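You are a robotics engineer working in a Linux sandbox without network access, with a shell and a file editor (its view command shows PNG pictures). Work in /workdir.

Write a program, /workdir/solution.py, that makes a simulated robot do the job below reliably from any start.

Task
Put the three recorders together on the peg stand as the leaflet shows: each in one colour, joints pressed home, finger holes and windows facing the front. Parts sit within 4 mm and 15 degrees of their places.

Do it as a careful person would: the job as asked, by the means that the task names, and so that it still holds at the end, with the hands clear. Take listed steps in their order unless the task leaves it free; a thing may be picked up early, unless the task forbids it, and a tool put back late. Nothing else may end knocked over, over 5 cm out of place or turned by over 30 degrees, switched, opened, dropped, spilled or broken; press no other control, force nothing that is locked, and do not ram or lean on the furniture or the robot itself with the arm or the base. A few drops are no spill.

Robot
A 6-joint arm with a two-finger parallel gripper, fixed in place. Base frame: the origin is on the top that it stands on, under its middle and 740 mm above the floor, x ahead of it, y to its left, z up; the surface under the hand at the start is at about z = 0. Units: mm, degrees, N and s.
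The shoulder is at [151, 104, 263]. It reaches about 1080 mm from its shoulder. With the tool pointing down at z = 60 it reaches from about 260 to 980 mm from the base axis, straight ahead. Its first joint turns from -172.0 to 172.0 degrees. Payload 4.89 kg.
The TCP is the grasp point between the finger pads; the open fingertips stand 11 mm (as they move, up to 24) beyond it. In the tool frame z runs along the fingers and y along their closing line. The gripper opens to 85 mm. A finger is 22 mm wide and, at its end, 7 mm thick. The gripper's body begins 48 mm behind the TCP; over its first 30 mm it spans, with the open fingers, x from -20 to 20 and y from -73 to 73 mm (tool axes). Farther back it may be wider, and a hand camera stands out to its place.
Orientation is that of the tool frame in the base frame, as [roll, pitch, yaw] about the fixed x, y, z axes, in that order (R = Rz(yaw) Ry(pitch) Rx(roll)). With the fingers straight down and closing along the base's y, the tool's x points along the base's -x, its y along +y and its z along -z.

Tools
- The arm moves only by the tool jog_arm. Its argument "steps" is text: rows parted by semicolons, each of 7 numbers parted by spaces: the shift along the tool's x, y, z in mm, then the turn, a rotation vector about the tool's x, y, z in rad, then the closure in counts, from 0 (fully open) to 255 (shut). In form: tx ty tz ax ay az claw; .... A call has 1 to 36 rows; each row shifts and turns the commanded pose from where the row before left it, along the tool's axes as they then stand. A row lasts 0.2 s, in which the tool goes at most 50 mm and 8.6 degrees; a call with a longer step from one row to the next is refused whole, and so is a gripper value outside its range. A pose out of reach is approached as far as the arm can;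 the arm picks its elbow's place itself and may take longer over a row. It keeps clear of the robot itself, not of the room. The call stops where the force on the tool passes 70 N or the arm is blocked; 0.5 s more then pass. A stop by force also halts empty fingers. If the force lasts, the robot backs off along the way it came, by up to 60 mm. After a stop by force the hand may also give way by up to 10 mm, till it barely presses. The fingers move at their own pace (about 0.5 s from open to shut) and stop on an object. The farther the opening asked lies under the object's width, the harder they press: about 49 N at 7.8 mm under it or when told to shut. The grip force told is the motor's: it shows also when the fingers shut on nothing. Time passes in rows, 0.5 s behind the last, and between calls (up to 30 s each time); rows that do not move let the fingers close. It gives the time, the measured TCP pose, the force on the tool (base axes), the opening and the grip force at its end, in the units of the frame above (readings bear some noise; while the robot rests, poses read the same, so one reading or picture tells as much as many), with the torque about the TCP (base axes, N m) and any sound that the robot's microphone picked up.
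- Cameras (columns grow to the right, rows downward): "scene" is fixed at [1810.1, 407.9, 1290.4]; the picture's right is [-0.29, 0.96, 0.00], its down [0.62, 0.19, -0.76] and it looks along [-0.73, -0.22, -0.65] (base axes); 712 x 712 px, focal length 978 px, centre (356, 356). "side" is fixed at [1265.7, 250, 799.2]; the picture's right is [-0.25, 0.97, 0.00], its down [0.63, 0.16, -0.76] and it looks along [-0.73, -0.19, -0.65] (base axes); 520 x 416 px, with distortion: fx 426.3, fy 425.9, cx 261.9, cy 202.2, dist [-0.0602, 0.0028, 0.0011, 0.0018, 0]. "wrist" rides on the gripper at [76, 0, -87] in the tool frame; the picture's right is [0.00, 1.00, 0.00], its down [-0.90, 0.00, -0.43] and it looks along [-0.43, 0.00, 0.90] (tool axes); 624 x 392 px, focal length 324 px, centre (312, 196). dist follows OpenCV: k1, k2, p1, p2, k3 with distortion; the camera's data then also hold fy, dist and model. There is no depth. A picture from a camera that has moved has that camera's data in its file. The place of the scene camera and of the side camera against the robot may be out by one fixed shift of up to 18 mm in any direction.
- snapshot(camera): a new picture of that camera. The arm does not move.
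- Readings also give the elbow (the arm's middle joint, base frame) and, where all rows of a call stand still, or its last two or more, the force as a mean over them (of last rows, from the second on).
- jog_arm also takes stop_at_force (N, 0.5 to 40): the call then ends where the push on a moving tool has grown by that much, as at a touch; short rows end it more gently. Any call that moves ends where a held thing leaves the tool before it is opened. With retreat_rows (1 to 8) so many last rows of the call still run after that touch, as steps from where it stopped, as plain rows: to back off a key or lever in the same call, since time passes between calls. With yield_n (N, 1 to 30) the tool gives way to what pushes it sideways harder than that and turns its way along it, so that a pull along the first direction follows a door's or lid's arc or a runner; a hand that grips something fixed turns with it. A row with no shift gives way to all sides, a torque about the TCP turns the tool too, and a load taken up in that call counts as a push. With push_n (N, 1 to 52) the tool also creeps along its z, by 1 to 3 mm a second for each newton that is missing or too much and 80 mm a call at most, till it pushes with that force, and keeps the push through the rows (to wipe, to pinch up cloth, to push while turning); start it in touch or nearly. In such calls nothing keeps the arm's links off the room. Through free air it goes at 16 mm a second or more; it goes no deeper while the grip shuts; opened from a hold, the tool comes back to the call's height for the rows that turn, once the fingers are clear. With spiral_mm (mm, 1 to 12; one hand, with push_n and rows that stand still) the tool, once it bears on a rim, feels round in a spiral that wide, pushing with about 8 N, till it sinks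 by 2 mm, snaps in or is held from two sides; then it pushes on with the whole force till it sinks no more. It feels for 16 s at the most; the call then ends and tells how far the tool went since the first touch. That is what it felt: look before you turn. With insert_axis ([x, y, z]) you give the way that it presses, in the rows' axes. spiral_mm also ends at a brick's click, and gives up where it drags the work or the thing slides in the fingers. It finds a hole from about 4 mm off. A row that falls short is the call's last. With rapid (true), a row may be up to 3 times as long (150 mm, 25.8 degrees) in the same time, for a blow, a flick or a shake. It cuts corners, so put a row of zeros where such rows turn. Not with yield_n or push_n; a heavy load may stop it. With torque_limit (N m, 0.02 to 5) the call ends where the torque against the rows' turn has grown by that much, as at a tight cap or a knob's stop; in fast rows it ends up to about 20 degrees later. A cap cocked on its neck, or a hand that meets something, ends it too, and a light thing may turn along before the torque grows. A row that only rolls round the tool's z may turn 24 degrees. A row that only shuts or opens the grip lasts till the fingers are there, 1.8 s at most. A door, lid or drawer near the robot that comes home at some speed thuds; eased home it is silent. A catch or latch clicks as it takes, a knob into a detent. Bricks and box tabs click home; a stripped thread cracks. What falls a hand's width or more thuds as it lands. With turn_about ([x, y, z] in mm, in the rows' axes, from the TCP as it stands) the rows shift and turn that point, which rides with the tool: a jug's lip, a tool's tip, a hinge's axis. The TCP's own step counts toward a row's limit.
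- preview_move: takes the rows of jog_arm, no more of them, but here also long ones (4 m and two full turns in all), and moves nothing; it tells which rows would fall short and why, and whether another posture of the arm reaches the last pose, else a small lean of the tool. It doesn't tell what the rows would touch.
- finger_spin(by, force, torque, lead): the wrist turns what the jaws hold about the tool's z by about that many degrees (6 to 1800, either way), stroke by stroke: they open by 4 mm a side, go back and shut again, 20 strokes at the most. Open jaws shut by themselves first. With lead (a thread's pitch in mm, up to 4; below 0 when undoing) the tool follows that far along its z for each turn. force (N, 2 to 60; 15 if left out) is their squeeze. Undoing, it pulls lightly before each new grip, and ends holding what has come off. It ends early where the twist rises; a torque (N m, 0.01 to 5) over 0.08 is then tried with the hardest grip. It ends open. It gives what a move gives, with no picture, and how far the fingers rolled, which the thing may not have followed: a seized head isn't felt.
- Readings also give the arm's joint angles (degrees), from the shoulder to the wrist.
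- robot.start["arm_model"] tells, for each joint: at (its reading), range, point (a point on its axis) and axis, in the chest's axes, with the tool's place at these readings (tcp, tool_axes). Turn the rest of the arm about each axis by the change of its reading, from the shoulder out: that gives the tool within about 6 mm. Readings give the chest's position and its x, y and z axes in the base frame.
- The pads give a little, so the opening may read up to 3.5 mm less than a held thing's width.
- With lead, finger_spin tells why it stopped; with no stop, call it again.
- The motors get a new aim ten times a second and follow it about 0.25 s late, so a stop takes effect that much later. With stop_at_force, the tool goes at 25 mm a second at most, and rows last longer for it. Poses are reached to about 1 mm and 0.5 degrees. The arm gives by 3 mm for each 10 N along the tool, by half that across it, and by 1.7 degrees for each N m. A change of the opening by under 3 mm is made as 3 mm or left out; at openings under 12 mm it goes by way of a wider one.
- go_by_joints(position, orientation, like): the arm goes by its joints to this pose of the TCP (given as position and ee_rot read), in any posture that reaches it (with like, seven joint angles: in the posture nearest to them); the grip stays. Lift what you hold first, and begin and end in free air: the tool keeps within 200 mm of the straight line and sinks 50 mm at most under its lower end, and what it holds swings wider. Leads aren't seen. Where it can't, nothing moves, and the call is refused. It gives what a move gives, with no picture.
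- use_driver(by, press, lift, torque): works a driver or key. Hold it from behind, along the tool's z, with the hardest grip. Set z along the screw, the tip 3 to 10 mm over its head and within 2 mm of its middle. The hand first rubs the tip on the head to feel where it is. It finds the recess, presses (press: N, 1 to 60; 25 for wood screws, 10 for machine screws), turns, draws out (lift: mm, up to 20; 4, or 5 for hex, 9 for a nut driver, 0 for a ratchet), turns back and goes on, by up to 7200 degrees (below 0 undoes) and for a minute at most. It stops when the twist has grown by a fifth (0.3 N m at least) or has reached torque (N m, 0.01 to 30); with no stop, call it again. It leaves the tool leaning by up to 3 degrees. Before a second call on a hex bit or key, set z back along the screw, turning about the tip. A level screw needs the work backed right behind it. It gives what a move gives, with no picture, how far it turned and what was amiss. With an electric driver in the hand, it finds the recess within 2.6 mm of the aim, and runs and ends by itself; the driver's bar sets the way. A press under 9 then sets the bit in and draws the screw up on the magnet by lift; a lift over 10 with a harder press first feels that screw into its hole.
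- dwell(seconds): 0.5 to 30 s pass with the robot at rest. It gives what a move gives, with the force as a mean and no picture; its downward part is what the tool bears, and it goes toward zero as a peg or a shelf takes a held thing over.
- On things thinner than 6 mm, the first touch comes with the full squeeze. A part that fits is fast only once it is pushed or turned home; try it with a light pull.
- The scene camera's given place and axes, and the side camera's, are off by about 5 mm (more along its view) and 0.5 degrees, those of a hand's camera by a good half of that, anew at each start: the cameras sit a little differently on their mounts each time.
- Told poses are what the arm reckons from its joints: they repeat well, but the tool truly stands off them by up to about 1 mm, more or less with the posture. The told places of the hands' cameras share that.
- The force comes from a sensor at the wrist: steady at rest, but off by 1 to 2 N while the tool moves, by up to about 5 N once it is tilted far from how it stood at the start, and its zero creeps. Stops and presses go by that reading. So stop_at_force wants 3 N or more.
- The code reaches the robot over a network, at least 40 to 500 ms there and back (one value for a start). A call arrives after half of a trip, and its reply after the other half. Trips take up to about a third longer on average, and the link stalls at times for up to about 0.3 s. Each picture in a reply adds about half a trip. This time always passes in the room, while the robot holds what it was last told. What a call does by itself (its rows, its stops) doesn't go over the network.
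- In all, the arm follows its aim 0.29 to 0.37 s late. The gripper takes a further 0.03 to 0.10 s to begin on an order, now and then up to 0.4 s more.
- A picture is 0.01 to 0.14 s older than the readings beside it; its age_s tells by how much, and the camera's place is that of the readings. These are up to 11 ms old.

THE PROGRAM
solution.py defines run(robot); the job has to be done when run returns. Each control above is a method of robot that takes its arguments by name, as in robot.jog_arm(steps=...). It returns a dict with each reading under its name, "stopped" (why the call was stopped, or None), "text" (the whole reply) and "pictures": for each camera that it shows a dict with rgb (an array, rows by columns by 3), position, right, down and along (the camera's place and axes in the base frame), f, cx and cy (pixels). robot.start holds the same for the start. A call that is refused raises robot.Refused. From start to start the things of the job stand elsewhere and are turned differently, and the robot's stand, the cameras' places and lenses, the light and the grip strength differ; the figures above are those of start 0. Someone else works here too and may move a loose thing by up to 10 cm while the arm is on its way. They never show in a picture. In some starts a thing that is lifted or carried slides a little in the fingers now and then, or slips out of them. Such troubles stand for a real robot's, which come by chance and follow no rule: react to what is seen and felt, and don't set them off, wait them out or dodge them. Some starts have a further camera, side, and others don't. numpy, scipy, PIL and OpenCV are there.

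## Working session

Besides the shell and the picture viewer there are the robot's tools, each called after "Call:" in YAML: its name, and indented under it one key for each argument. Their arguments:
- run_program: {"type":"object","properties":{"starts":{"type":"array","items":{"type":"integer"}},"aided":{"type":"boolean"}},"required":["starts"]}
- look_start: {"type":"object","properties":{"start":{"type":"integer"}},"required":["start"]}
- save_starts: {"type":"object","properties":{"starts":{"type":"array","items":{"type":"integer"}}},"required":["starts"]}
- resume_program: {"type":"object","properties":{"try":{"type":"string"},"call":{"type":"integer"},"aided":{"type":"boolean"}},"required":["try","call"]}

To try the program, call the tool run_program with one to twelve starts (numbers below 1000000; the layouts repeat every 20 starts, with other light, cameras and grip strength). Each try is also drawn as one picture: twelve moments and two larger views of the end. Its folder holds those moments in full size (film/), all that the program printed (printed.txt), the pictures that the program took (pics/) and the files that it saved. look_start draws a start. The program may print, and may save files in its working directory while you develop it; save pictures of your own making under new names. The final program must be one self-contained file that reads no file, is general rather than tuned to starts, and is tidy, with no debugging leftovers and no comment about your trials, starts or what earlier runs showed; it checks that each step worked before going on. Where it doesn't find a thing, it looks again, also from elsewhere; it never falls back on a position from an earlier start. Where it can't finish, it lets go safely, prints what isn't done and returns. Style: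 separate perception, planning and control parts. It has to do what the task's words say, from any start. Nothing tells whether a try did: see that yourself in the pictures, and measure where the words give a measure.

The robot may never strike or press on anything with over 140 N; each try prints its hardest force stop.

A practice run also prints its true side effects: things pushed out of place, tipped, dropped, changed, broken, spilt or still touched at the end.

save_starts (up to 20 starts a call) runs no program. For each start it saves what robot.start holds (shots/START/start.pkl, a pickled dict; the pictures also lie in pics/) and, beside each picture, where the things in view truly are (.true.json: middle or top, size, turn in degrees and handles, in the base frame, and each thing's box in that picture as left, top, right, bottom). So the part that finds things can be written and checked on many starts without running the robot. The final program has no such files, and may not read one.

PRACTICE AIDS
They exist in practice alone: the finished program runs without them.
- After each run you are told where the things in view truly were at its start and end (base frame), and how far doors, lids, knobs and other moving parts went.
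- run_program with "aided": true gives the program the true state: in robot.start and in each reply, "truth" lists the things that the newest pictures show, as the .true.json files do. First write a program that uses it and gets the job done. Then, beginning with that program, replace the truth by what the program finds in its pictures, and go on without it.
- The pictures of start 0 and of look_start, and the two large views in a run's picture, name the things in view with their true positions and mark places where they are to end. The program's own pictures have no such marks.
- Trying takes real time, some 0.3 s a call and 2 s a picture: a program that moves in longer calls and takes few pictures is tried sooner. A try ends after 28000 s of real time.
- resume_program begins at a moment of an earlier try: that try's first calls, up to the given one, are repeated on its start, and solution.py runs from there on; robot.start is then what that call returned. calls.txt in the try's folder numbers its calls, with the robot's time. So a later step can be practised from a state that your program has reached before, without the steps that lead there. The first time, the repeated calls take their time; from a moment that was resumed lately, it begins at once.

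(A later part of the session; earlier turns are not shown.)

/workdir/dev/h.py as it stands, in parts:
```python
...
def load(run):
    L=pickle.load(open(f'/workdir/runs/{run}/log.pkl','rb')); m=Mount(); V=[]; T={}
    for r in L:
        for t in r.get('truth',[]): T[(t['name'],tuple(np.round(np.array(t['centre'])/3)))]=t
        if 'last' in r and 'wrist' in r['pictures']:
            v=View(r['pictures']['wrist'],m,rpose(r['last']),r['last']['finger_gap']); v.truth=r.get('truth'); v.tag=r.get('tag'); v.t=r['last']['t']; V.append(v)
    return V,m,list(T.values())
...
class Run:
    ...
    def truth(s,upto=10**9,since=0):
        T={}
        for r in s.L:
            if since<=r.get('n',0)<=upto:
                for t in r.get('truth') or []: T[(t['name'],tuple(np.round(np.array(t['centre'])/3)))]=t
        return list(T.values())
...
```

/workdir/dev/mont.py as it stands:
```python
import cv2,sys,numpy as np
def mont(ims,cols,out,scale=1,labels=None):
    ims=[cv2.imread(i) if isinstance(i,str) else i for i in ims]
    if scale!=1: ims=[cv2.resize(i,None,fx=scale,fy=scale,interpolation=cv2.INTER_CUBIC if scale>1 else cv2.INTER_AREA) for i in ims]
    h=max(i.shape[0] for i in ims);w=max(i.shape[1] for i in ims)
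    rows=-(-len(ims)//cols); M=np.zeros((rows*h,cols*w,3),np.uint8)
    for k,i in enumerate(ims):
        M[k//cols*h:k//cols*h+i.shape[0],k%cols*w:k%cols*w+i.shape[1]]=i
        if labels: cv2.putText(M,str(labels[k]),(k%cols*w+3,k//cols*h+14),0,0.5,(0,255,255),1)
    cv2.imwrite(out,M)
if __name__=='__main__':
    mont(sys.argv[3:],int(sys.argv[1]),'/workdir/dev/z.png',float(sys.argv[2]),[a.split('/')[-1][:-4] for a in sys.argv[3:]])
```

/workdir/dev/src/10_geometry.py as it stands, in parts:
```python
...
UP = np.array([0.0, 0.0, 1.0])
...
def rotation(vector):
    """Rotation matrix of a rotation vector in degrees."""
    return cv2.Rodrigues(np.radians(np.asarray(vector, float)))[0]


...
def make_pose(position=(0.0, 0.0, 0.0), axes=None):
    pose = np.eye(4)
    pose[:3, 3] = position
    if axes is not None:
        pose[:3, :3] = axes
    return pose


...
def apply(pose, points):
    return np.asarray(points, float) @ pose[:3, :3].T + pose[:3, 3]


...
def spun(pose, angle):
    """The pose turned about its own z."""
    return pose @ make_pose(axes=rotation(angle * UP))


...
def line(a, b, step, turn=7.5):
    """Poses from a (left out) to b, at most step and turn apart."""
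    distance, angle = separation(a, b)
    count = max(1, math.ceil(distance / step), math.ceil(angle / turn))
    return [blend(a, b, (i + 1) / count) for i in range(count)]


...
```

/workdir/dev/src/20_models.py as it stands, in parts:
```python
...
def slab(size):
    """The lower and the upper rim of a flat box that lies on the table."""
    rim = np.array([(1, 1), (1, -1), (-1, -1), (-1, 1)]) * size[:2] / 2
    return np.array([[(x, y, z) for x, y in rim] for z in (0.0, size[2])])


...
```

```bash
cd /workdir && cat dev/src/44_planner.py dev/src/50_control.py; cat dev/x_log.py dev/x_cards.py dev/h.py
```

```text
class Planner:
    """Chooses viewpoints, grasps and routes that keep the arm clear of the things on the table."""

    def __init__(self, kinematics, scene):
        self.kinematics, self.scene = kinematics, scene
        self.blocked = []  # poses of the tool on the way to which the arm met something

    # ---- Clearances ----

    def _body(self, tool, gap, hold=None):
        """Balls on the corners of the hand and in the joint that it holds."""
        corners = apply(tool, hand_corners(gap))
        load = [] if hold is None else [hold.part.shape.balls(tool @ hold.offset)]
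        return np.vstack([np.pad(corners, ((0, 0), (0, 1)))] + load)

    def _hand_room(self, tool, boxes, balls):
        """The least gap between boxes that ride with the tool and any of these balls."""
        centres = apply(invert(tool), balls[:, :3])[:, None]
        outside = np.maximum(np.maximum(boxes[:, 0] - centres, centres - boxes[:, 1]), 0.0)
        return np.min(np.linalg.norm(outside, axis=2) - balls[:, 3:])

    def risk(self, tool, obstacles):
        """A cost for reaching straight down to this pose; infinite where the arm would touch."""
        joints, body = self.kinematics.joints(tool), self._body(tool, AJAR)
        if joints is None or np.min(body[:, 2] - self.scene.ground(body[:, :3], 3.0)) < 2.5:
            return math.inf
        links = self.kinematics.link_balls(joints)
        swept = np.vstack([hand_boxes(AJAR), hand_boxes(34.0)[:4], hand_boxes(24.0)[:4]])
        room = min(self._hand_room(shifted(tool, rise * UP), swept, obstacles) for rise in (0, 15, 40))
        room = min(room, 0.5 * gaps_between(links, obstacles).min(),
                   0.5 * self.scene.leaflet_gap(np.vstack([body, links])))
        if room < 1.5:
            return math.inf
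        failures = sum(np.all(np.less(separation(tool, pose), 20.0)) for pose in self.blocked)
        unseen = [max(0.0, 10.0 - self.scene.clearance(balls).min()) for balls in (body, links)]
        lowness = ramp(np.min(links[:, 2] - links[:, 3]), 200.0, 50.0)
        return (150.0 / min(room, 15.0) - 10.0 + 40.0 * failures
                + 0.4 * unseen[0] + (0.04 + 0.4 * lowness) * unseen[1])

    def headroom(self, tool, gap, hold, obstacles):
        """Below zero where this pose is not well above everything that is or may come near it."""
        joints, body = self.kinematics.joints(tool, spare=0.0), self._body(tool, gap, hold)
        if joints is None:
            return -math.inf
        links = self.kinematics.link_balls(joints)
        near = cdist(body[:, :2], obstacles[:, :2]) < 100.0
        tops = np.max(near * (obstacles[:, 2] + obstacles[:, 3]), axis=1, initial=STAND_SIZE[2])
        return min(np.min(body[:, 2] - body[:, 3] - tops) - 20.0,
                   self.scene.clearance(body).min() - 10.0,
                   self.scene.leaflet_gap(np.vstack([body, links])) - 15.0,
                   np.min(gaps_between(links, obstacles), initial=99.0) - 15.0)

    # ---- Routes ----

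    def above(self, tool, gap, hold=None):
        """The lowest pose straight over this one that has headroom, as far as the arm reaches."""
        obstacles = self.scene.obstacles()
        while (self.headroom(tool, gap, hold, obstacles) < 0.0
               and self.kinematics.joints(shifted(tool, 10.0 * UP)) is not None):
            tool = shifted(tool, 10.0 * UP)
        return tool

    def route(self, start, goal, gap, hold):
        """Poses that lead up, across at the lowest height that has headroom, and down."""
        obstacles, ends = self.scene.obstacles(), [start, goal]
        best, most = None, -math.inf
        for height in np.arange(min(start[2, 3], goal[2, 3]), 600.0, 20.0):
            for i, pose in enumerate((start, goal)):
                raised = self.kinematics.within_reach(shifted(pose, (height - pose[2, 3]) * UP))
                if raised is not None and height > pose[2, 3]:
                    ends[i] = raised
            first, last = (self.kinematics.joints(pose, spare=-8.0) for pose in ends)
            if first is None or last is None:
                continue
            across = ends[:1] + self.kinematics.sweep(first, last)
            room = min(self.headroom(pose, gap, hold, obstacles) for pose in across[::-2] + ends[:1])
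            if room > most + 5.0 or room >= 0.0:
                best, most = across + [goal], room
            if room >= 0.0:
                break
        return best

    # ---- Viewpoints ----

    def stations(self, first):
        """Places to look round: the given one, then others over the table, the nearest first."""
        bearing = self.kinematics.bearing(first)
        others = [self.kinematics.around(bearing + turn, radius, 0.0)
                  for turn in range(-70, 71, 35) for radius in (400.0, 720.0)]
        others.sort(key=lambda place: np.linalg.norm(place - first))
        return [first] + [place for place in others if np.linalg.norm((place - first)[:2]) > 150.0]

    def ring(self, centre, height, offset, count=5):
        """Poses all round a place on the table, with the camera looking in."""
        bearing = self.kinematics.bearing(centre)
        poses = []
        for azimuth in bearing + 166.0 + np.linspace(-140.0, 140.0, count):
            wanted = make_pose(np.append(centre[:2], height) + offset * level(azimuth),
                               hand_down(azimuth))
            tries = (self.kinematics.within_reach(shifted(wanted, outward * level(bearing)))
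                     for outward in (0, -40, 40, -80, 80, -120, 120, -180, 180))
            poses += itertools.islice((pose for pose in tries if pose is not None), 1)
        return poses

    def close_view(self, target, azimuth, part):
        """A pose from which the camera has a free sight of a joint from about this side, or None."""
        obstacles, others = self.scene.obstacles(), self.scene.joint_balls(part)
        others = others[np.linalg.norm(others[:, :2] - target[:2], axis=1) > 8.0] + [0, 0, 0, 6.0]
        ways = itertools.product((230, 280, 340, 420), (40, 50, 60), (0, 15, -15, 30, -30), (0, 15))
        for distance, elevation, side, tip in sorted(ways, key=lambda way: np.abs(way) @ (1, 5, 3, 2)):
            axes = hand_down(azimuth + side, 62.0 - elevation - tip)
            eye = target + distance * (math.cos(math.radians(elevation)) * level(azimuth + side)
                                       + math.sin(math.radians(elevation)) * UP)
            tool = make_pose(eye - axes @ CAMERA, axes)
            if (self.kinematics.joints(tool) is not None and not hidden(target[None], eye, others)[0]
                    and self.headroom(tool, WIDE, None, obstacles) >= 0.0):
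                return tool
        return None

    # ---- Grasps ----

    def mounting_grasp(self, part):
        """The best hold on a standing joint for taking it to its seat, or None."""
        obstacles, seat = self.scene.obstacles(part), self.scene.seat(part)
        beside = [obstacles[np.linalg.norm(obstacles[:, :2] - pose[:2, 3], axis=1) > 8.0]
                  for pose in (part.pose, seat)]
        best, least = None, math.inf
        for lean, azimuth in itertools.product((0, 12, -12, 24, -24, 36, -36), range(-180, 180, 6)):
            cost = (max(lean, -1.3 * lean) * (0.3 if part.shape is FOOT else 0.8)
                    + min(abs(azimuth), 60) / 15.0)
            if cost >= least:
                continue
            hold = Hold(part, invert(make_pose(part.shape.grip * UP, hand_down(azimuth, lean))))
            take, put = hold.tool_for(part.pose), hold.tool_for(seat)
            for tool, rise, price in ((take, 50, math.inf), (take, 150, 12.0), (put, 110, math.inf)):
                if self.kinematics.joints(shifted(tool, rise * UP)) is None:
                    cost += price
            for tool, things in zip((take, put), beside):
                if cost < least:
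                    cost += self.risk(tool, things)
            if cost < least:
                best, least = hold, cost
        return best

    def _slanting_hold(self, part, pose, slant, side, place, roll=0.0, height=12.0):
        """A hold on a lying joint: the fingers cross its bore at this place and under this angle."""
        frame = spun(make_pose(pose[:3, 3], axes_from(pose[:3, 2], UP)), roll)
        tool = frame @ make_pose([height, 0.0, place + height / math.tan(math.radians(slant))],
                                 hand_down(90 - 90 * side, side * slant))
        return Hold(part, invert(tool) @ pose)

    def _lying_grasp(self, part, obstacles, slant, side):
        """The cost of the best hold with this slant on a lying joint, and that hold."""
        length, own = part.shape.length, part.shape.balls(part.pose)
        best, least = None, math.inf
        for roll, height, place in itertools.product(
                (0, 8, -8, 16, -16), (12.0, 15.5, 19.0), np.arange(10.0, 0.75 * length, 4.0)):
            cost = (0.2 * abs(roll) + 0.25 * abs(slant - 45) + 0.2 * (height - 12.0) ** 2
                    + (side < 0) * 2.0 + 0.15 * abs(place - 0.45 * length))
            if cost >= least:
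                continue
            hold = self._slanting_hold(part, part.pose, slant, side, place, roll, height)
            tool = hold.tool_for(part.pose)
            if (self._hand_room(tool, hand_boxes(AJAR), own) > 4.0
                    and self.kinematics.joints(shifted(tool, 120.0 * UP)) is not None):
                cost += self.risk(tool, obstacles)
                if cost < least:
                    best, least = hold, cost
        return least, best

    def _lying_grasps(self, part, obstacles):
        return sorted((self._lying_grasp(part, obstacles, slant, side)
                       for slant in (35, 45, 55, 70, 90, 105, 120) for side in (1, -1)),
                      key=lambda grasp: grasp[0])

    def gets_harder(self, part):
        """Whether the growing recorders will be in the way of taking this lying joint."""
        now, later = (self._lying_grasps(part, obstacles)[0][0] for obstacles in
                      (self.scene.obstacles(part), self.scene.last_obstacles(part)))
        return now + 10.0 < later

    def righting_grasp(self, part):
        """A hold on a lying joint for standing it up, else for laying it elsewhere; or None."""
        grasps = self._lying_grasps(part, self.scene.obstacles(part))
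        for cost, hold in grasps:
            if cost < grasps[0][0] + 20.0 and self.standing_place(hold, part.middle) is not None:
                return hold
        return grasps[0][1]

    # ---- Places to leave a joint ----

    def _place(self, hold, then, rest, near):
        """A resting pose on the bare table that suits this hold and the next one, or None."""
        if apply(hold.tool_for(rest), hand_corners(AJAR))[:, 2].min() < 2.5:
            return None
        obstacles = self.scene.obstacles(hold.part)
        later = np.vstack([obstacles, self.scene.last_obstacles(hold.part)])
        wanted = 70.0 if rest[2, 2] > 0.9 else 50.0 + 0.5 * hold.part.shape.length
        places = []
        for place, room in self.scene.space.bare_places(0.65 * wanted):
            room = min(room, cdist(place[None, :2], obstacles[:, :2]).min() - 25.0)
            if room > 0.65 * wanted and self.scene.ground(place, 0.6 * wanted) == 0.0:
                radius = np.linalg.norm((place - self.kinematics.shoulder)[:2])
                places.append((0.02 * np.linalg.norm((place - near)[:2]) + 0.4 * max(0, wanted - room)
                               + 0.05 * max(0, abs(radius - 570) - 130), place))
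        best, least = None, 40.0
        for detour, place in sorted(places, key=lambda item: item[0]):
            for turn in range(0, 360, 20) if detour + 1.0 < least else ():
                pose, cost = spun(make_pose(place), turn) @ rest, detour
                for tool, things in ((hold.tool_for(pose), obstacles), (then.tool_for(pose), later)):
                    usable = cost < least and self.kinematics.joints(shifted(tool, 150.0 * UP)) is not None
                    cost += self.risk(tool, things) if usable else math.inf
                if cost < least:
                    best, least = pose, cost
        return best

    def standing_place(self, hold, near):
        from_above = Hold(hold.part, invert(make_pose(hold.part.shape.grip * UP, hand_down(0.0))))
        return self._place(hold, from_above, np.eye(4), near)

    def lying_place(self, hold, near):
        """Where to lay the held joint so that a slanting hold can then stand it up, or None."""
        shape, fingers = hold.part.shape, hold.offset[2, :3]
        axes = axes_from(level(0.0), UP) @ axes_from(UP, 0.01 * level(0.0) - fingers).T
        rest = make_pose([-0.5 * shape.length, 0.0, shape.radius + 2.0], axes)
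        slanting = self._slanting_hold(hold.part, rest, 45, 1, 0.5 * shape.length, height=15.0)
        return self._place(hold, slanting, rest, near)


class MouthSearch:
    """Chooses where to offer a held joint to its seat next, from where it has met the rim."""

    def __init__(self, tool):
        steps = np.arange(-9.0, 9.1, 0.5)
        self.offsets = np.array([(x, y, 0.0) for x in steps for y in steps])
        across = self.offsets @ tool[:3, 1]  # in this direction the pads leave little doubt
        self.chance = np.exp(-np.hypot(np.linalg.norm(self.offsets, axis=1) / 2.5, across / 2.5))

    def best(self):
        return self.offsets[np.argmax(self.chance)]

    def miss(self, offset, hint):
        """It met the rim at this offset; hint points toward the mouth, as far as the hand felt."""
        ways = self.offsets - offset
        self.chance *= (0.01 + ramp(np.linalg.norm(ways, axis=1), 0.7, 1.8)) * np.exp(unit(ways) @ hint)


# ======================================================================================
# Control
# ======================================================================================


class Setback(Exception):
    """A step did not work out; it may work after a new look."""


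class Arm:
    """Moves the tool through poses and keeps the newest readings."""

    STIFFNESS = 2.3  # N for each mm that the aim lies beyond a rigid thing

    def __init__(self, robot):
        self.robot, self.reading = robot, robot.start
        self.aim, self.claw = self.pose, 0
        self.snapped = False  # a snap has been heard since the fingers last shut

    @property
    def pose(self):
        axes = Rotation.from_euler("xyz", self.reading["ee_rot"], degrees=True).as_matrix()
        return make_pose(self.reading["position"], axes)

    @property
    def joints(self):
        return np.array(self.reading["joint angles"])[Kinematics.MOVING]

    @property
    def gap(self):
        return float(self.reading["finger_gap"])

    @property
    def push(self):
        """The force with which the tool bears down, plus the sensor's drift."""
        return float(self.reading["force"][2])

    @property
    def wrench(self):
        """Force and torque (N mm) on the tool, plus the sensor's drift."""
< truncated lines 288-294 >
...np.cross(under, force)) / max(force[2], 5.0)
        return self.pose[:3, 3] + under + aside

    @property
    def holding(self):
        return self.claw == 255 and self.gap > 10.0

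    def weigh(self):
        """The push, read at rest."""
        self.reading = self.robot.dwell(seconds=0.5)
        return self.push

    def picture(self):
        return self.robot.snapshot(camera="wrist")["pictures"]["wrist"]

    def _jog(self, poses, **options):
        """One row to each pose; tells whether all were run without a stop."""
        for first in range(0, len(poses), 36):
            batch = poses[first:first + 36]
            steps = [np.append((invert(a) @ b)[:3, 3], np.radians(turn_between(a, b)))
                     for a, b in zip([self.aim] + batch, batch)]
            rows = [" ".join(f"{value:.5f}" for value in step) + f" {self.claw}" for step in steps]
            self.reading = self.robot.jog_arm(steps="; ".join(rows), **options)
            self.snapped |= "snap" in str(self.reading.get("heard"))
            if self.reading["stopped"]:
                self.aim = self.pose
                return False
            self.aim = batch[-1]
        return True

    def follow(self, waypoints, step=40.0):
        """Go through free air from one pose to the next."""
        poses = []
        for waypoint in waypoints:
            poses += line(poses[-1] if poses else self.aim, waypoint, step)
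        if not self._jog(poses + poses[-1:]):
            raise Setback(f"the arm was stopped ({self.reading['stopped']})")
        distance, angle = separation(self.pose, self.aim)
        if distance > 2.5 or angle > 1.0:
            self.aim = self.pose
        if distance > 15.0 or angle > 5.0:
            raise Setback("the arm fell short of its aim")

    def settle(self, goal):
        """Go straight to a pose in free air, and make up for what the arm stays off it sideways."""
        self.follow([goal], step=25.0)
        for _ in range(3):
            if np.linalg.norm((self.pose - goal)[:2, 3]) < 0.5 and separation(self.pose, goal)[1] < 0.3:
                break
            self.aim = self.pose
            self.follow([goal])

    def lower(self, depth, force, step=2.0):
        """Go down until the push has grown by this force; tells whether it did."""
        return not self._jog(line(self.aim, shifted(self.aim, -depth * UP), step),
                             stop_at_force=force)

    def bear_down(self, depth):
        """Lower the aim while the tool is in touch (or raise it, for a depth below zero)."""
        poses = line(self.aim, shifted(self.aim, -depth * UP), 4.0)
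        self._jog(poses + poses[-1:])

    def ease_off(self, unloaded):
        """Raise the aim until the tool barely bears down; it never pulls."""
        for _ in range(4):
            if self.push - unloaded > 5.0:
                self.bear_down((2.5 + unloaded - self.push) / (1.25 * self.STIFFNESS))

    def open(self, gap):
        claw = round(3.0 * (WIDE - gap))
        if claw != self.claw:
            self.claw = claw
            self._jog([self.aim] * 2)

    def shut(self):
        self.claw, self.snapped = 255, False
        self._jog([self.aim] * 2)




# ---- dev logging ----
import pickle, time, traceback
_run = run
def run(robot):
    f = open('log.txt', 'w'); log = []; st = {'r': robot.start, 'n': 0, 'truth': []}
    np.set_printoptions(precision=1, suppress=True, linewidth=220)
    def say(*a): print(f"[{st['n']} t{st['r']['t']:.0f}]", *a, file=f); f.flush()
    def strip(r):
        r = dict(r); r['pictures'] = {k: {a: b for a, b in v.items() if a != 'rgb'} for k, v in (r.get('pictures') or {}).items()}; return r
    class R:
        start = robot.start; Refused = robot.Refused
        def __getattr__(s, name):
            def call(**k):
                st['n'] += 1
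                r = getattr(robot, name)(**k); e = strip(r); e.update(n=st['n'], call=name, args=k)
                if name == 'snapshot': e['last'] = strip(st['r']); st['truth'] = r.get('truth') or []
                else: st['r'] = r
                if r.get('stopped') and not k.get('stop_at_force') or r.get('heard') not in (None, '', 'snap') or 'left' in str(r.get('stopped')): say('EVENT', r.get('stopped'), r.get('heard'), r['position'], r['finger_gap'])
                log.append(e); return r
            return call
    def ps(p): return 'None' if p is None else f"{p[:3,3]} yaw{heading(p[:3,0]):.0f} tilt{angle_between(p[:3,2],UP):.1f}"
    def terr(part, pose):
        c = [t for t in st['truth'] or [] if part.shape.name + ' joint' in t['name']]
        if not c or pose is None: return ''
        m = apply(pose, part.shape.length / 2 * UP); t = min(c, key=lambda t: np.linalg.norm(m - t['centre']))
        return f"ERR{m - t['centre']} y{wrap(heading(pose[:3,0]) - t['yaw'] + 90):.0f} T{t['tilt']}"
    def wrap_(cls, name, after=None, before=None):
        old = getattr(cls, name)
        def new(self, *a, **k):
            b = before(self, *a, **k) if before else None
            t0 = time.process_time(); r = old(self, *a, **k)
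            if after: after(self, r, b, time.process_time() - t0, *a, **k)
            return r
        setattr(cls, name, new)
    global fit_outline
    _fo = fit_outline
    def fit_outline(*a, **k):
        r = _fo(*a, **k); st['score'] = r[1]; st['scores'] = st.get('scores', [])[-80:] + [r[1]]; return r
    def tag(**k): log[-1].setdefault('tags', []).append(k)
    def hs(h): 
        t = invert(h.offset); return f"tcp{t[:3,3]} az{heading(t[:3,1]) + 90:.0f} lean{math.degrees(math.asin(max(-1, min(1, -t[2,0])))):.0f}"
    wrap_(Scene, 'find_boards', lambda s, r, b, dt, *a: say('boards', [ps(p) for p in s.boards], f'{dt:.1f}s'))
    wrap_(Scene, 'find_joints', lambda s, r, b, dt, *a: (st.update(quiet=0), say('joints', f'{dt:.1f}s', *[f"\n    {p} {ps(p.pose)} front={p.front_known} {terr(p, p.pose)}" for p in b if p.pose is not None], '\n    missing', len(s.missing()))),
          lambda s, *a: (st.update(quiet=1), tag(kind='find', centre=a[0], views=len(s.views), boards=list(s.boards), parts=[(p.pose, p.mounted) for p in s.parts]), s.missing())[2])
    wrap_(Scene, 'sight', lambda s, r, b, dt, part, view: st.get('quiet') or (tag(kind='sight', part=s.parts.index(part), guess=b, pose=r, parts=[p.pose for p in s.parts]), say('sight', part, ps(r), f"s{st['score']:.2f}", part.front_known, terr(part, r))), lambda s, part, view: part.pose.copy())
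    wrap_(Scene, 'sight_held', lambda s, r, b, dt, hold, view: (tag(kind='held', part=s.parts.index(hold.part), guess=b, offset=hold.offset, parts=[p.pose for p in s.parts]), say('held', hold.part, r, f"s{np.array(st['scores'][-70:-68] + [max(st['scores'][-68:])]) * 10} dots{view.dots}", (hold.offset - b)[:3, 3], b[:3, :3] @ turn_between(b, hold.offset), terr(hold.part, view.tool @ b), '->', terr(hold.part, view.tool @ hold.offset))), lambda s, hold, view: hold.offset.copy())
    wrap_(Scene, 'sight_mounted', lambda s, r, b, dt, part, view: (tag(kind='mounted', part=s.parts.index(part), parts=[p.pose for p in s.parts]), say('mounted', part, r[0], 'turn', r[1] and round(r[1], 1), f"s{st['score']:.2f}", terr(part, s.seat(part)))))
    wrap_(StandTracker, 'update', lambda s, r, b, dt, v: len(s.stays) > b and say('STAND', ps(s.pose)), lambda s, v: len(s.stays))
    wrap_(Planner, 'mounting_grasp', lambda s, r, b, dt, part: say('grasp', part, r and hs(r), f'{dt:.1f}s'))
    wrap_(Planner, 'righting_grasp', lambda s, r, b, dt, part: say('righting', part, r and hs(r), f'{dt:.1f}s'))
    wrap_(Planner, 'gets_harder', lambda s, r, b, dt, part: say('harder', part, r, f'{dt:.1f}s'))
    wrap_(Scene, 'find_leaflet', lambda s, r, b, dt: say('leaflet', ps(s.leaflet)))
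    wrap_(Scene, 'sight_lying', lambda s, r, b, dt, part, view: (tag(kind='lying', part=s.parts.index(part), guess=b, pose=r, parts=[p.pose for p in s.parts]), say('lying', part, ps(r), f"s{st['score']:.2f}", terr(part, r))), lambda s, part, view: part.pose.copy())
    wrap_(Planner, '_place', lambda s, r, b, dt, *a: say('parking', ps(r), f'{dt:.1f}s'))
    def feel(name):
        def after(s, r, b, dt, *a, **k):
            j = st['job']; h = j.hold
            say('  ', name, np.array(a), r, 'F', np.array(s.reading['force']), f"gap{s.gap}", f"short{j.shortfall():.1f}" if h else s.pose[:3, 3] - s.aim[:3, 3], s.reading.get('heard') or '', s.reading['text'][-300:] if name == 'feel_for_hole' else '')
        return after
    for n in ('lower', 'bear_down', 'shut'): wrap_(Arm, n, feel(n))
    wrap_(MouthSearch, 'miss', lambda s, r, b, dt, *a: say('MISS', *a, 'next', s.best()))
    wrap_(Job, '__init__', lambda s, *a: st.update(job=s))
    wrap_(Job, 'recover', None, lambda s: say('RECOVER', traceback.format_exc().strip().split('\n')[-1]))
    try: _run(R())
    except Exception: say('CRASH', traceback.format_exc())
    say('END', [str(p) for p in st['job'].scene.parts if not p.mounted], st['job'].scene.mount.error)
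    pickle.dump([strip(robot.start)] + log, open('log.pkl', 'wb')); f.close()


def run(robot):
    import pickle
    job = Job(robot); arm, K = job.arm, job.kinematics; log = [robot.start]; q = arm.joints.copy()
    def views():
        for out, order in ((400.0, 1), (650.0, -1)):
            for az in (q[0] + 180.0 + np.linspace(-135, 135, 4))[::order]:
                job.go(make_pose(K.around(q[0], out, 550.0) + K.side * level(q[0] + 90), hand_down(az)))
                r = robot.snapshot(camera='wrist'); r['last'] = arm.reading; log.append(r)
    views()
    if q[0] > 10:
        a, b = np.array([q[0], 8, 62, 70, 90, -90.]), np.array([-45, 8, 62, 70, 90, -90.])
        job.go(K.chain(a)[0]); arm.follow(K.sweep(a, b), step=15.0)
        views()
    pickle.dump(log, open('log.pkl', 'wb')); print(' ' * 600)
import sys,glob,pickle,time; sys.path.insert(0,'/workdir/dev')
from mont import mont
for f in sorted(glob.glob('/workdir/dev/src/*.py')): exec(compile(open(f).read(),f,'exec'))
def rpose(r): return make_pose(r['position'],Rotation.from_euler('xyz',r['ee_rot'],degrees=True).as_matrix())
def load(run):
    L=pickle.load(open(f'/workdir/runs/{run}/log.pkl','rb')); m=Mount(); V=[]; T={}
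    for r in L:
        for t in r.get('truth',[]): T[(t['name'],tuple(np.round(np.array(t['centre'])/3)))]=t
        if 'last' in r and 'wrist' in r['pictures']:
            v=View(r['pictures']['wrist'],m,rpose(r['last']),r['last']['finger_gap']); v.truth=r.get('truth'); v.tag=r.get('tag'); v.t=r['last']['t']; V.append(v)
    return V,m,list(T.values())
def tparts(T):
    out=[]
    for t in T:
        for s in SHAPES:
            if s.name+' joint' in t['name']:
                out.append((s,make_pose(np.array(t['centre'])-s.length/2*UP,rotation((t['yaw']-90)*UP)) if t['tilt']<10 else None,t))
    return out
SURV=[f'006_start{s}' for s in (1,2,3,4,5,7,8,9,10,11)]
def calib(V,m):
    tr=StandTracker(m); n=[tr.update(v) for v in V]; return tr,n
def draw(v,items,scale=3,crop=None,pad=14):
    im=cv2.resize(v.rgb[:,:,::-1],None,fx=scale,fy=scale,interpolation=cv2.INTER_CUBIC); al=[]
    for rings,pose in items:
        p,n=outline(rings,pose,v,150); px=v.project(apply(pose,p)); al.append(px)
        for q in px: cv2.circle(im,tuple(np.round(((q+.5)*scale-.5)*4).astype(int).tolist()),3,(0,255,0),-1,shift=2)
    if crop:
        a=np.vstack(al[:1])
        if len(a)<10: return None
        c=(a.min(0)+a.max(0))/2; r=np.ptp(a,axis=0).max()/2+pad
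        im=cv2.resize(cv2.getRectSubPix(im,(int(2*r*scale),)*2,tuple(((c+.5)*scale).tolist())),(crop,crop),interpolation=cv2.INTER_AREA)
    return im
def tcolour(s,p,V): return max(COLOURS,key=lambda c:sum(sample(v.tint[c],v.project(apply(p,s.spine(10)))).sum()*(0.5 if c=='ivory' else 1) for v in V))
def wballs(s,p):
    return s.balls(p)
np.set_printoptions(precision=2,suppress=True,linewidth=220)
def report(S,T):
    o=[]
    for p in S.parts:
        tag=p.colour[0]+p.shape.name[0]
        if p.pose is None: o.append(tag+' MISSING'); continue
        c=[t for s,_,t in tparts(T) if s is p.shape]
        t=min(c,key=lambda t:np.linalg.norm(p.middle-t['centre'])); d=np.linalg.norm(p.middle-t['centre'])
        o.append(f"{tag}{'' if p.upright else 'L'} {d:.1f}"+(' WRONG' if d>8 else '')+(f" y{wrap(heading(p.pose[:3,0])-t['yaw']+90):.0f}{'' if p.front_known else '?'}" if p.upright and (p.front_known or p.shape is HEAD) else ''))
    for b in S.boards:
        c=[t for t in T if 'board' in t['name']]
        if c:
            t=min(c,key=lambda t:np.linalg.norm(b[:2,3]-t['centre'][:2])); o.append(f"B {np.linalg.norm(b[:2,3]-t['centre'][:2]):.1f}/{wrap(2*(heading(b[:3,0])-t['yaw']))/2:.1f}")
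    t=[t for t in T if t['name']=='leaflet']
    if t and S.leaflet is not None:
        p=make_pose([*t[-1]['centre'][:2],0],rotation((t[-1]['yaw']-90)*UP))@make_pose([96.5,0,0]); o.append('L %.0f/%.0f'%separation(p,S.leaflet))
    return '|'.join(o)
def hmap(S):
    sp=S.space; solid=~(sp.free|sp.free[0])
    im=cv2.applyColorMap((solid.sum(0)*14).astype(np.uint8),cv2.COLORMAP_TURBO)
    for p,_ in sp.bare_places(70): im[tuple(sp.grid.cells(p).round().astype(int))]=255
    for b in S.obstacles(): im[tuple(sp.grid.cells(b).round().astype(int))]=(255,0,255)
    return im
class Run:
    def __init__(s,name):
        s.name=name; s.dir=f'/workdir/runs/{name}'; s.L=pickle.load(open(s.dir+'/log.pkl','rb')); s.K=Kinematics(s.L[0])
        s.snaps=[r for r in s.L[1:] if r['call']=='snapshot']; s.files=sorted(glob.glob(s.dir+'/pics/*_wrist.png'))[1:]
        s.mount=Mount(); e=open(s.dir+'/log.txt').read().strip().split('[')[-1].strip(']'); s.mount.set_error(np.array(e.split(),float))
    def view(s,r,mount=None):
        if isinstance(r,int): r=[q for q in s.snaps if q['n']==r][0]
        p=dict(r['pictures']['wrist']); p['rgb']=cv2.imread(s.files[[q['n'] for q in s.snaps].index(r['n'])])[:,:,::-1].copy()
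        v=View(p,mount or s.mount,rpose(r['last']),r['last']['finger_gap']); v.truth=r.get('truth'); v.n=r['n']; v.tags=r.get('tags',[]); return v
    def tagged(s,kind): return [(r['n'],t) for r in s.L[1:] for t in r.get('tags',[]) if t['kind']==kind]
    def truth(s,upto=10**9,since=0):
        T={}
        for r in s.L:
            if since<=r.get('n',0)<=upto:
                for t in r.get('truth') or []: T[(t['name'],tuple(np.round(np.array(t['centre'])/3)))]=t
        return list(T.values())
    def scene(s,tag):
        S=Scene(); S.mount=s.mount
        for p,q in zip(S.parts,tag['parts']): p.pose=q[0] if isinstance(q,tuple) else q
        S.boards=list(tag.get('boards') or s.tagged('find')[1][1]['boards']); return S
def saved_scene(s):
    lf,st,b,P,sp,start,T=pickle.load(open(f'/workdir/dev/sc_{s}.pkl','rb')); S=Scene(); S.leaflet=lf; S.stand.pose=st; S.boards=b
    for p,q in zip(S.parts,P): p.pose=q
    S.space=FreeSpace.__new__(FreeSpace); S.space.__dict__.update(sp); S.space.grid=Grid(st[:3,3],750.,10.)
    return S,Planner(Kinematics(start),S),T
```

```bash
cd /workdir && export OMP_NUM_THREADS=1 OPENBLAS_NUM_THREADS=1 && cat dev/mont.py dev/b_cards.py && ls runs | tail -12 && cat > dev/c1.py <<'E'
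from h import *
for s in (19,):
    V,m,T=load(f'019_start{s}')
    print(len(V))
    for t in T:
        if t['name'] in('leaflet',) or 'chart' in t['name']: print(t)
    ims=[v.rgb[:,:,::-1] for v in V]
    rows=[np.hstack([cv2.resize(i,None,fx=.7,fy=.7,interpolation=cv2.INTER_AREA) for i in ims[k:k+4]]) for k in range(0,len(ims),4)]
    cv2.imwrite('/workdir/dev/o.png',np.vstack(rows))
E
cd dev && python3 c1.py
```

```text
import cv2,sys,numpy as np
def mont(ims,cols,out,scale=1,labels=None):
    ims=[cv2.imread(i) if isinstance(i,str) else i for i in ims]
    if scale!=1: ims=[cv2.resize(i,None,fx=scale,fy=scale,interpolation=cv2.INTER_CUBIC if scale>1 else cv2.INTER_AREA) for i in ims]
    h=max(i.shape[0] for i in ims);w=max(i.shape[1] for i in ims)
    rows=-(-len(ims)//cols); M=np.zeros((rows*h,cols*w,3),np.uint8)
    for k,i in enumerate(ims):
        M[k//cols*h:k//cols*h+i.shape[0],k%cols*w:k%cols*w+i.shape[1]]=i
        if labels: cv2.putText(M,str(labels[k]),(k%cols*w+3,k//cols*h+14),0,0.5,(0,255,255),1)
    cv2.imwrite(out,M)
if __name__=='__main__':
    mont(sys.argv[3:],int(sys.argv[1]),'/workdir/dev/z.png',float(sys.argv[2]),[a.split('/')[-1][:-4] for a in sys.argv[3:]])
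import pickle,sys,numpy as np
for r in sys.argv[1:]:
    L=pickle.load(open(r+'/log.pkl','rb')); last={}; lo=99; print('==',r); first={}
    for e in L:
        q=e.get('joint angles') or (e.get('last') or {}).get('joint angles')
        if q: lo=min(lo,q[0])
        for t in e.get('truth') or []:
            if 'joint' in t['name'] or 'stand' in t['name'] or 'yaw' not in t: continue
            c=np.array(t['centre']); k=[k for k in last if k[0]==t['name'] and np.linalg.norm(last[k][0]-c)<(150 if t['size'][0]>150 else 12)]
            if not k: k=(t['name'],len(last)); last[k]=first[k]=(c,t['yaw']); continue
            k=min(k,key=lambda k:np.linalg.norm(last[k][0]-c))
            if np.linalg.norm(last[k][0]-c)>2.5:
                print(' ',e.get('n'),t['name'],c-first[k][0],f"{np.linalg.norm(c-first[k][0]):.0f}mm yaw{t['yaw']-first[k][1]:.0f} tilt{t['tilt']} q1 {q[0]:.0f} q2 {q[1]:.0f} lowest {lo:.0f}"); last[k]=(c,t['yaw'])
017_start19
018_start19
018_start39
018_start59
019_start10
019_start12
019_start13
019_start19
019_start3
019_start39
019_start6
019_start7
16
{'name': 'leaflet', 'centre': [422.0, 230.0, 133.0], 'size': [420.0, 193.0, 265.0], 'yaw': 45.0, 'tilt': 0, 'foot_top_z': [0.0, 265.0]}
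{'name': 'patch chart', 'centre': [231.0, 361.0, 170.0], 'size': [420.0, 193.0, 340.0], 'yaw': -135.0, 'tilt': 0, 'foot_top_z': [0.0, 340.0]}
```

View /workdir/dev/o.png

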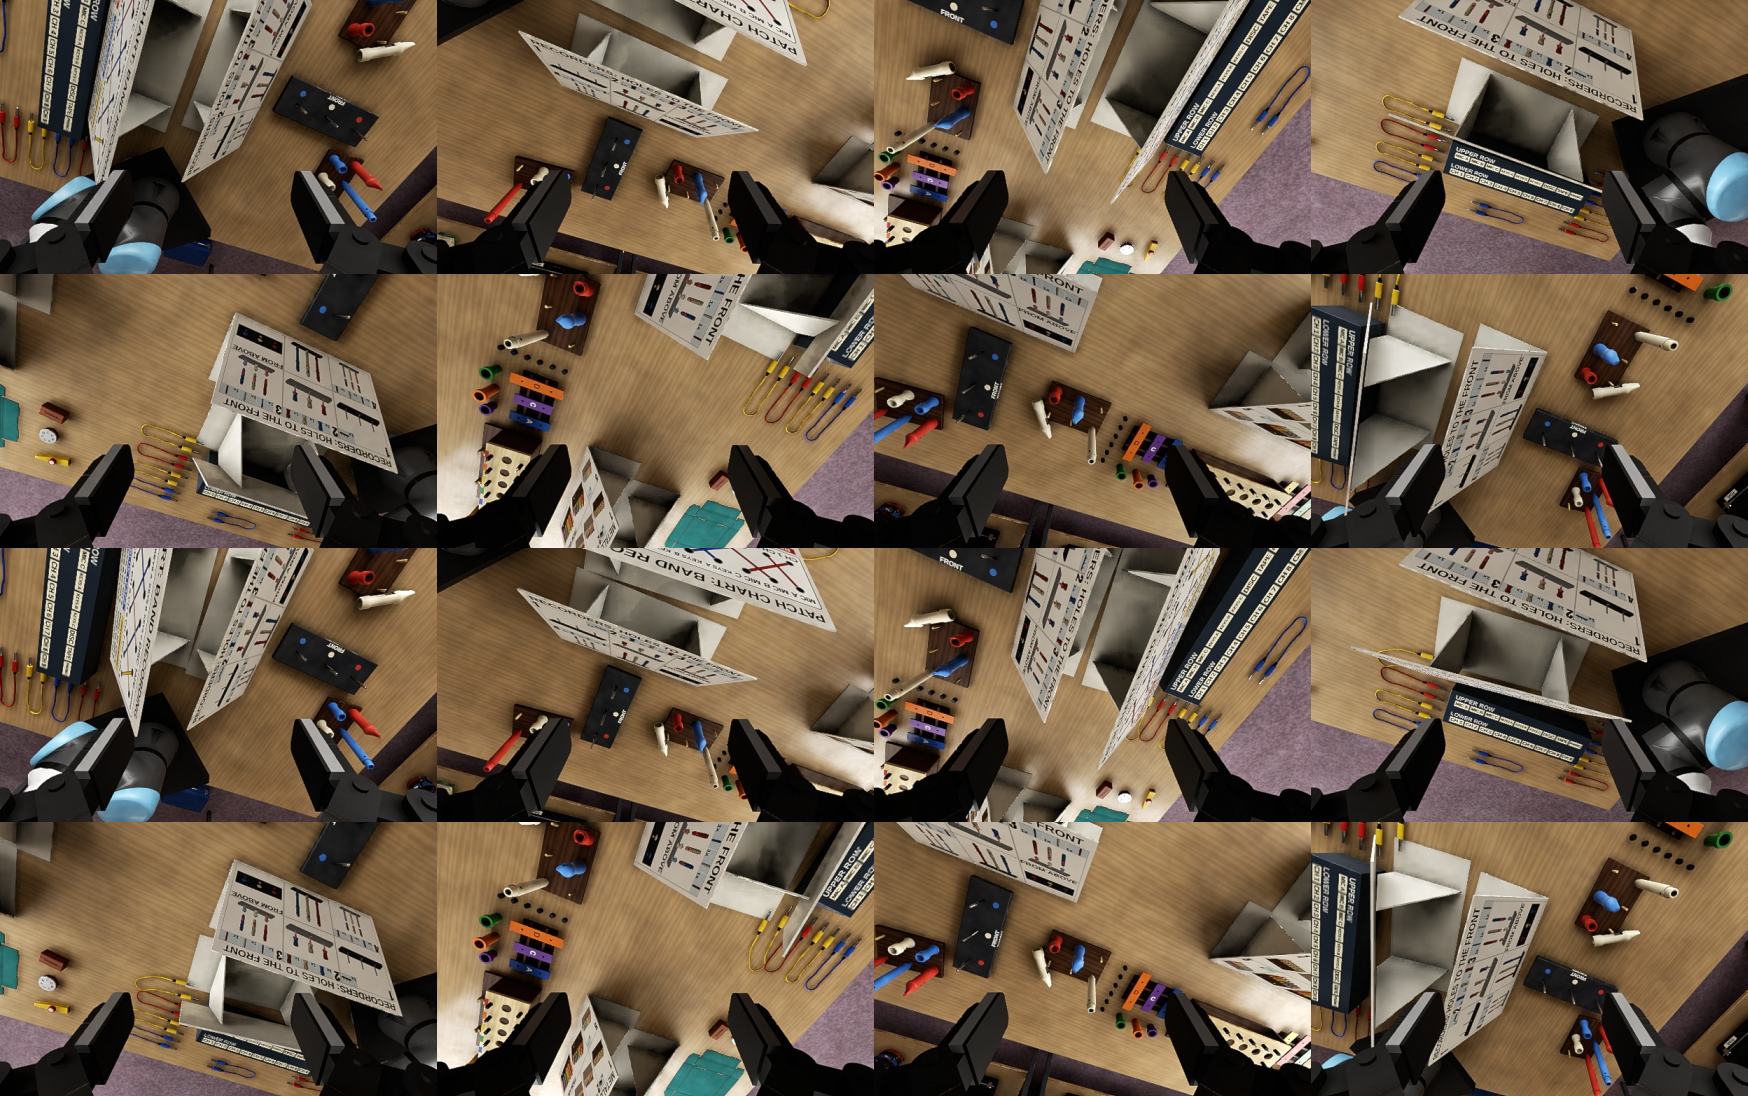

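```bash
cd /workdir && export OMP_NUM_THREADS=1 OPENBLAS_NUM_THREADS=1 && cat dev/t.py dev/b_sh.py; python3 dev/b_cards.py runs/019_start*; ls shots; cd dev; python3 b_sh.py | head -60
```

```text
import json,glob
def truth(s):
    T={}
    for f in glob.glob(f'/workdir/shots/{s}/pics/*.true.json'):
        for t in json.load(open(f))['things']:
            T[(t['name'],tuple(t.get('centre',t.get('top',[]))))]=t
    return [T[k] for k in sorted(T)]
if __name__=='__main__':
  for s in range(20):
    print('--',s)
    o=[]
    for t in truth(s):
        n=t['name'].replace('recorder ','').replace(' joint','')
        o.append(f"{n}{[int(x) for x in t['centre']]}y{t['yaw']:.0f}"+(f" T{t['tilt']} z{t['foot_top_z']} {[(k,v) for k,v in t.items() if k not in ('name','centre','size','yaw','tilt','foot_top_z','box')]}" if t['tilt'] else ''))
    print('; '.join(o).replace(', ',','))
exec(open('/workdir/dev/h.py').read())
from t import truth
for s in range(20):
    st=pickle.load(open(f'/workdir/shots/{s}/start.pkl','rb')); K=Kinematics(st); T=truth(s)
    need=[K.joints(make_pose([*t['centre'][:2],150],hand_down(180+K.bearing(np.array(t['centre'])))),spare=-50) for t in T if 'joint' in t['name']]
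    need=sorted(round(q[0]) for q in need if q is not None)
    o=f"{s}: q1 start {st['joint angles'][0]:.0f} need {need[:3]}..{need[-1]}"
    for t in T:
        if t['name'] in('leaflet','patch chart') or t['foot_top_z'][1]>200:
            p=make_pose([*t['centre'][:2],0],rotation((t['yaw']-90)*UP))@make_pose([96.5,0,0])
            pts=apply(p,leaflet_points(60,80).reshape(-1,3)*[1,1,t['size'][2]/265])
            qs=np.arange(-110,61,1); d=np.array([np.linalg.norm(pts-(np.append(K.shoulder[:2],263)+158*level(q+90)),axis=1).min()-60 for q in qs])
            if d.min()<10: o+=f" | {t['name']} touch {qs[d<0][[0,-1]] if d.min()<0 else ''} min {d.min():.0f}"
    print(o)
== runs/019_start10
== runs/019_start12
== runs/019_start13
  None patch chart [40. 14.  0.] 42mm yaw7 tilt0 q1 30 q2 -10 lowest 30
== runs/019_start19
== runs/019_start3
== runs/019_start39
== runs/019_start6
== runs/019_start7
0
1
10
11
12
13
14
15
16
17
18
19
2
3
4
5
6
7
8
9
0: q1 start -41 need [-54, -43, -40]..24
1: q1 start -52 need [-79, -77, -75]..-21
2: q1 start -70 need [-79, -78, -75]..-18
3: q1 start -13 need [-54, -46, -43]..21
4: q1 start -36 need [-75, -73, -71]..-38
5: q1 start -17 need [-53, -44, -42]..6
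6: q1 start 18 need [-43, -34, -33]..16 | leaflet touch [-47  -3] min -47
7: q1 start 25 need [-55, -47, -45]..8 | patch chart touch  min 2
8: q1 start 22 need [-65, -54, -50]..24
9: q1 start 29 need [-50, -41, -36]..13 | leaflet touch [-21  -4] min -7
10: q1 start -96 need [-73, -71, -68]..-20
11: q1 start -21 need [-27, -27, -24]..26 | leaflet touch [-110 -104] min -13
12: q1 start 19 need [-52, -47, -42]..15 | patch chart touch  min 2
13: q1 start 30 need [-50, -38, -33]..8 | leaflet touch [-71 -24] min -57 | patch chart touch  min 2
14: q1 start -34 need [-60, -48, -43]..15
15: q1 start -56 need [-75, -73, -72]..-22
16: q1 start -99 need [-77, -75, -72]..-22
17: q1 start -20 need [-49, -48, -41]..3
18: q1 start -43 need [-34, -25, -23]..21
19: q1 start 23 need [-43, -36, -35]..11 | leaflet touch [-63 -48] min -6 | patch chart touch [-26   2] min -18
```

```bash
cd /workdir/dev && export OMP_NUM_THREADS=1 OPENBLAS_NUM_THREADS=1 && cat > c2.py <<'E'
from h import *
from t import truth
ims=[]
for s in (6,7,9,12,13,19):
    T=truth(s)
    try: T=T+load(f'019_start{s}')[2]
    except Exception as e: pass
    im=np.full((560,560,3),255,np.uint8)
    P=lambda p:(int(380-p[1]*.5),int(480-p[0]*.5))
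    cv2.circle(im,P((60,0)),111,(0,0,255),1)
    seen=set()
    for t in T:
        if 'yaw' not in t or (t['name'],round(t['centre'][0]/20),round(t['centre'][1]/20)) in seen: continue
        seen.add((t['name'],round(t['centre'][0]/20),round(t['centre'][1]/20)))
        p=make_pose([*t['centre'][:2],0],rotation(t['yaw']*UP)); c=apply(p,slab(np.array(t['size']))[0])
        cv2.polylines(im,[np.array([P(q) for q in c])],True,(0,0,0),1)
        if 'joint' not in t['name']: cv2.putText(im,t['name'][:14],P(t['centre']),0,.35,(200,0,0),1)
        if t['name'] in('leaflet','patch chart'):
            p=spun(p,-90); a,b=apply(p,[[-56,-210,0],[-56,210,0]]); cv2.line(im,P(a),P(b),(0,160,0),2); print(s,t)
    cv2.putText(im,str(s),(5,20),0,.7,(0,0,0),2); ims.append(im)
mont(ims,3,'/workdir/dev/o.png')
E
python3 c2.py
```

```text
6 {'name': 'leaflet', 'centre': [313.0, 270.0, 133.0], 'size': [420.0, 193.0, 265.0], 'yaw': 46.0, 'tilt': 0, 'foot_top_z': [0.0, 265.0], 'box': [0, 251, 280, 477]}
6 {'name': 'patch chart', 'centre': [123.0, 457.0, 170.0], 'size': [420.0, 193.0, 340.0], 'yaw': -135.0, 'tilt': 0, 'foot_top_z': [0.0, 340.0], 'box': [0, 206, 180, 421]}
7 {'name': 'leaflet', 'centre': [470.0, 319.0, 133.0], 'size': [420.0, 193.0, 265.0], 'yaw': 48.0, 'tilt': 0, 'foot_top_z': [0.0, 265.0], 'box': [440, 188, 712, 525]}
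7 {'name': 'patch chart', 'centre': [194.0, 386.0, 170.0], 'size': [420.0, 193.0, 340.0], 'yaw': -135.0, 'tilt': 0, 'foot_top_z': [0.0, 340.0], 'box': [557, 84, 712, 316]}
9 {'name': 'leaflet', 'centre': [300.0, 291.0, 133.0], 'size': [420.0, 193.0, 265.0], 'yaw': 36.0, 'tilt': 0, 'foot_top_z': [0.0, 265.0], 'box': [0, 185, 223, 556]}
12 {'name': 'leaflet', 'centre': [512.0, 365.0, 133.0], 'size': [420.0, 193.0, 265.0], 'yaw': 40.0, 'tilt': 0, 'foot_top_z': [0.0, 265.0], 'box': [65, 163, 309, 463]}
12 {'name': 'patch chart', 'centre': [194.0, 386.0, 170.0], 'size': [420.0, 193.0, 340.0], 'yaw': -135.0, 'tilt': 0, 'foot_top_z': [0.0, 340.0], 'box': [0, 167, 116, 491]}
13 {'name': 'leaflet', 'centre': [358.0, 211.0, 133.0], 'size': [420.0, 193.0, 265.0], 'yaw': 44.0, 'tilt': 0, 'foot_top_z': [0.0, 265.0], 'box': [43, 295, 287, 485]}
13 {'name': 'patch chart', 'centre': [194.0, 386.0, 170.0], 'size': [420.0, 193.0, 340.0], 'yaw': -135.0, 'tilt': 0, 'foot_top_z': [0.0, 340.0], 'box': [0, 252, 197, 454]}
13 {'name': 'patch chart', 'centre': [234.0, 400.0, 170.0], 'size': [420.0, 193.0, 340.0], 'yaw': -128.0, 'tilt': 0, 'foot_top_z': [0.0, 340.0]}
19 {'name': 'leaflet', 'centre': [422.0, 230.0, 133.0], 'size': [420.0, 193.0, 265.0], 'yaw': 45.0, 'tilt': 0, 'foot_top_z': [0.0, 265.0], 'box': [420, 167, 659, 436]}
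19 {'name': 'patch chart', 'centre': [231.0, 361.0, 170.0], 'size': [420.0, 193.0, 340.0], 'yaw': -135.0, 'tilt': 0, 'foot_top_z': [0.0, 340.0], 'box': [548, 116, 712, 376]}
```

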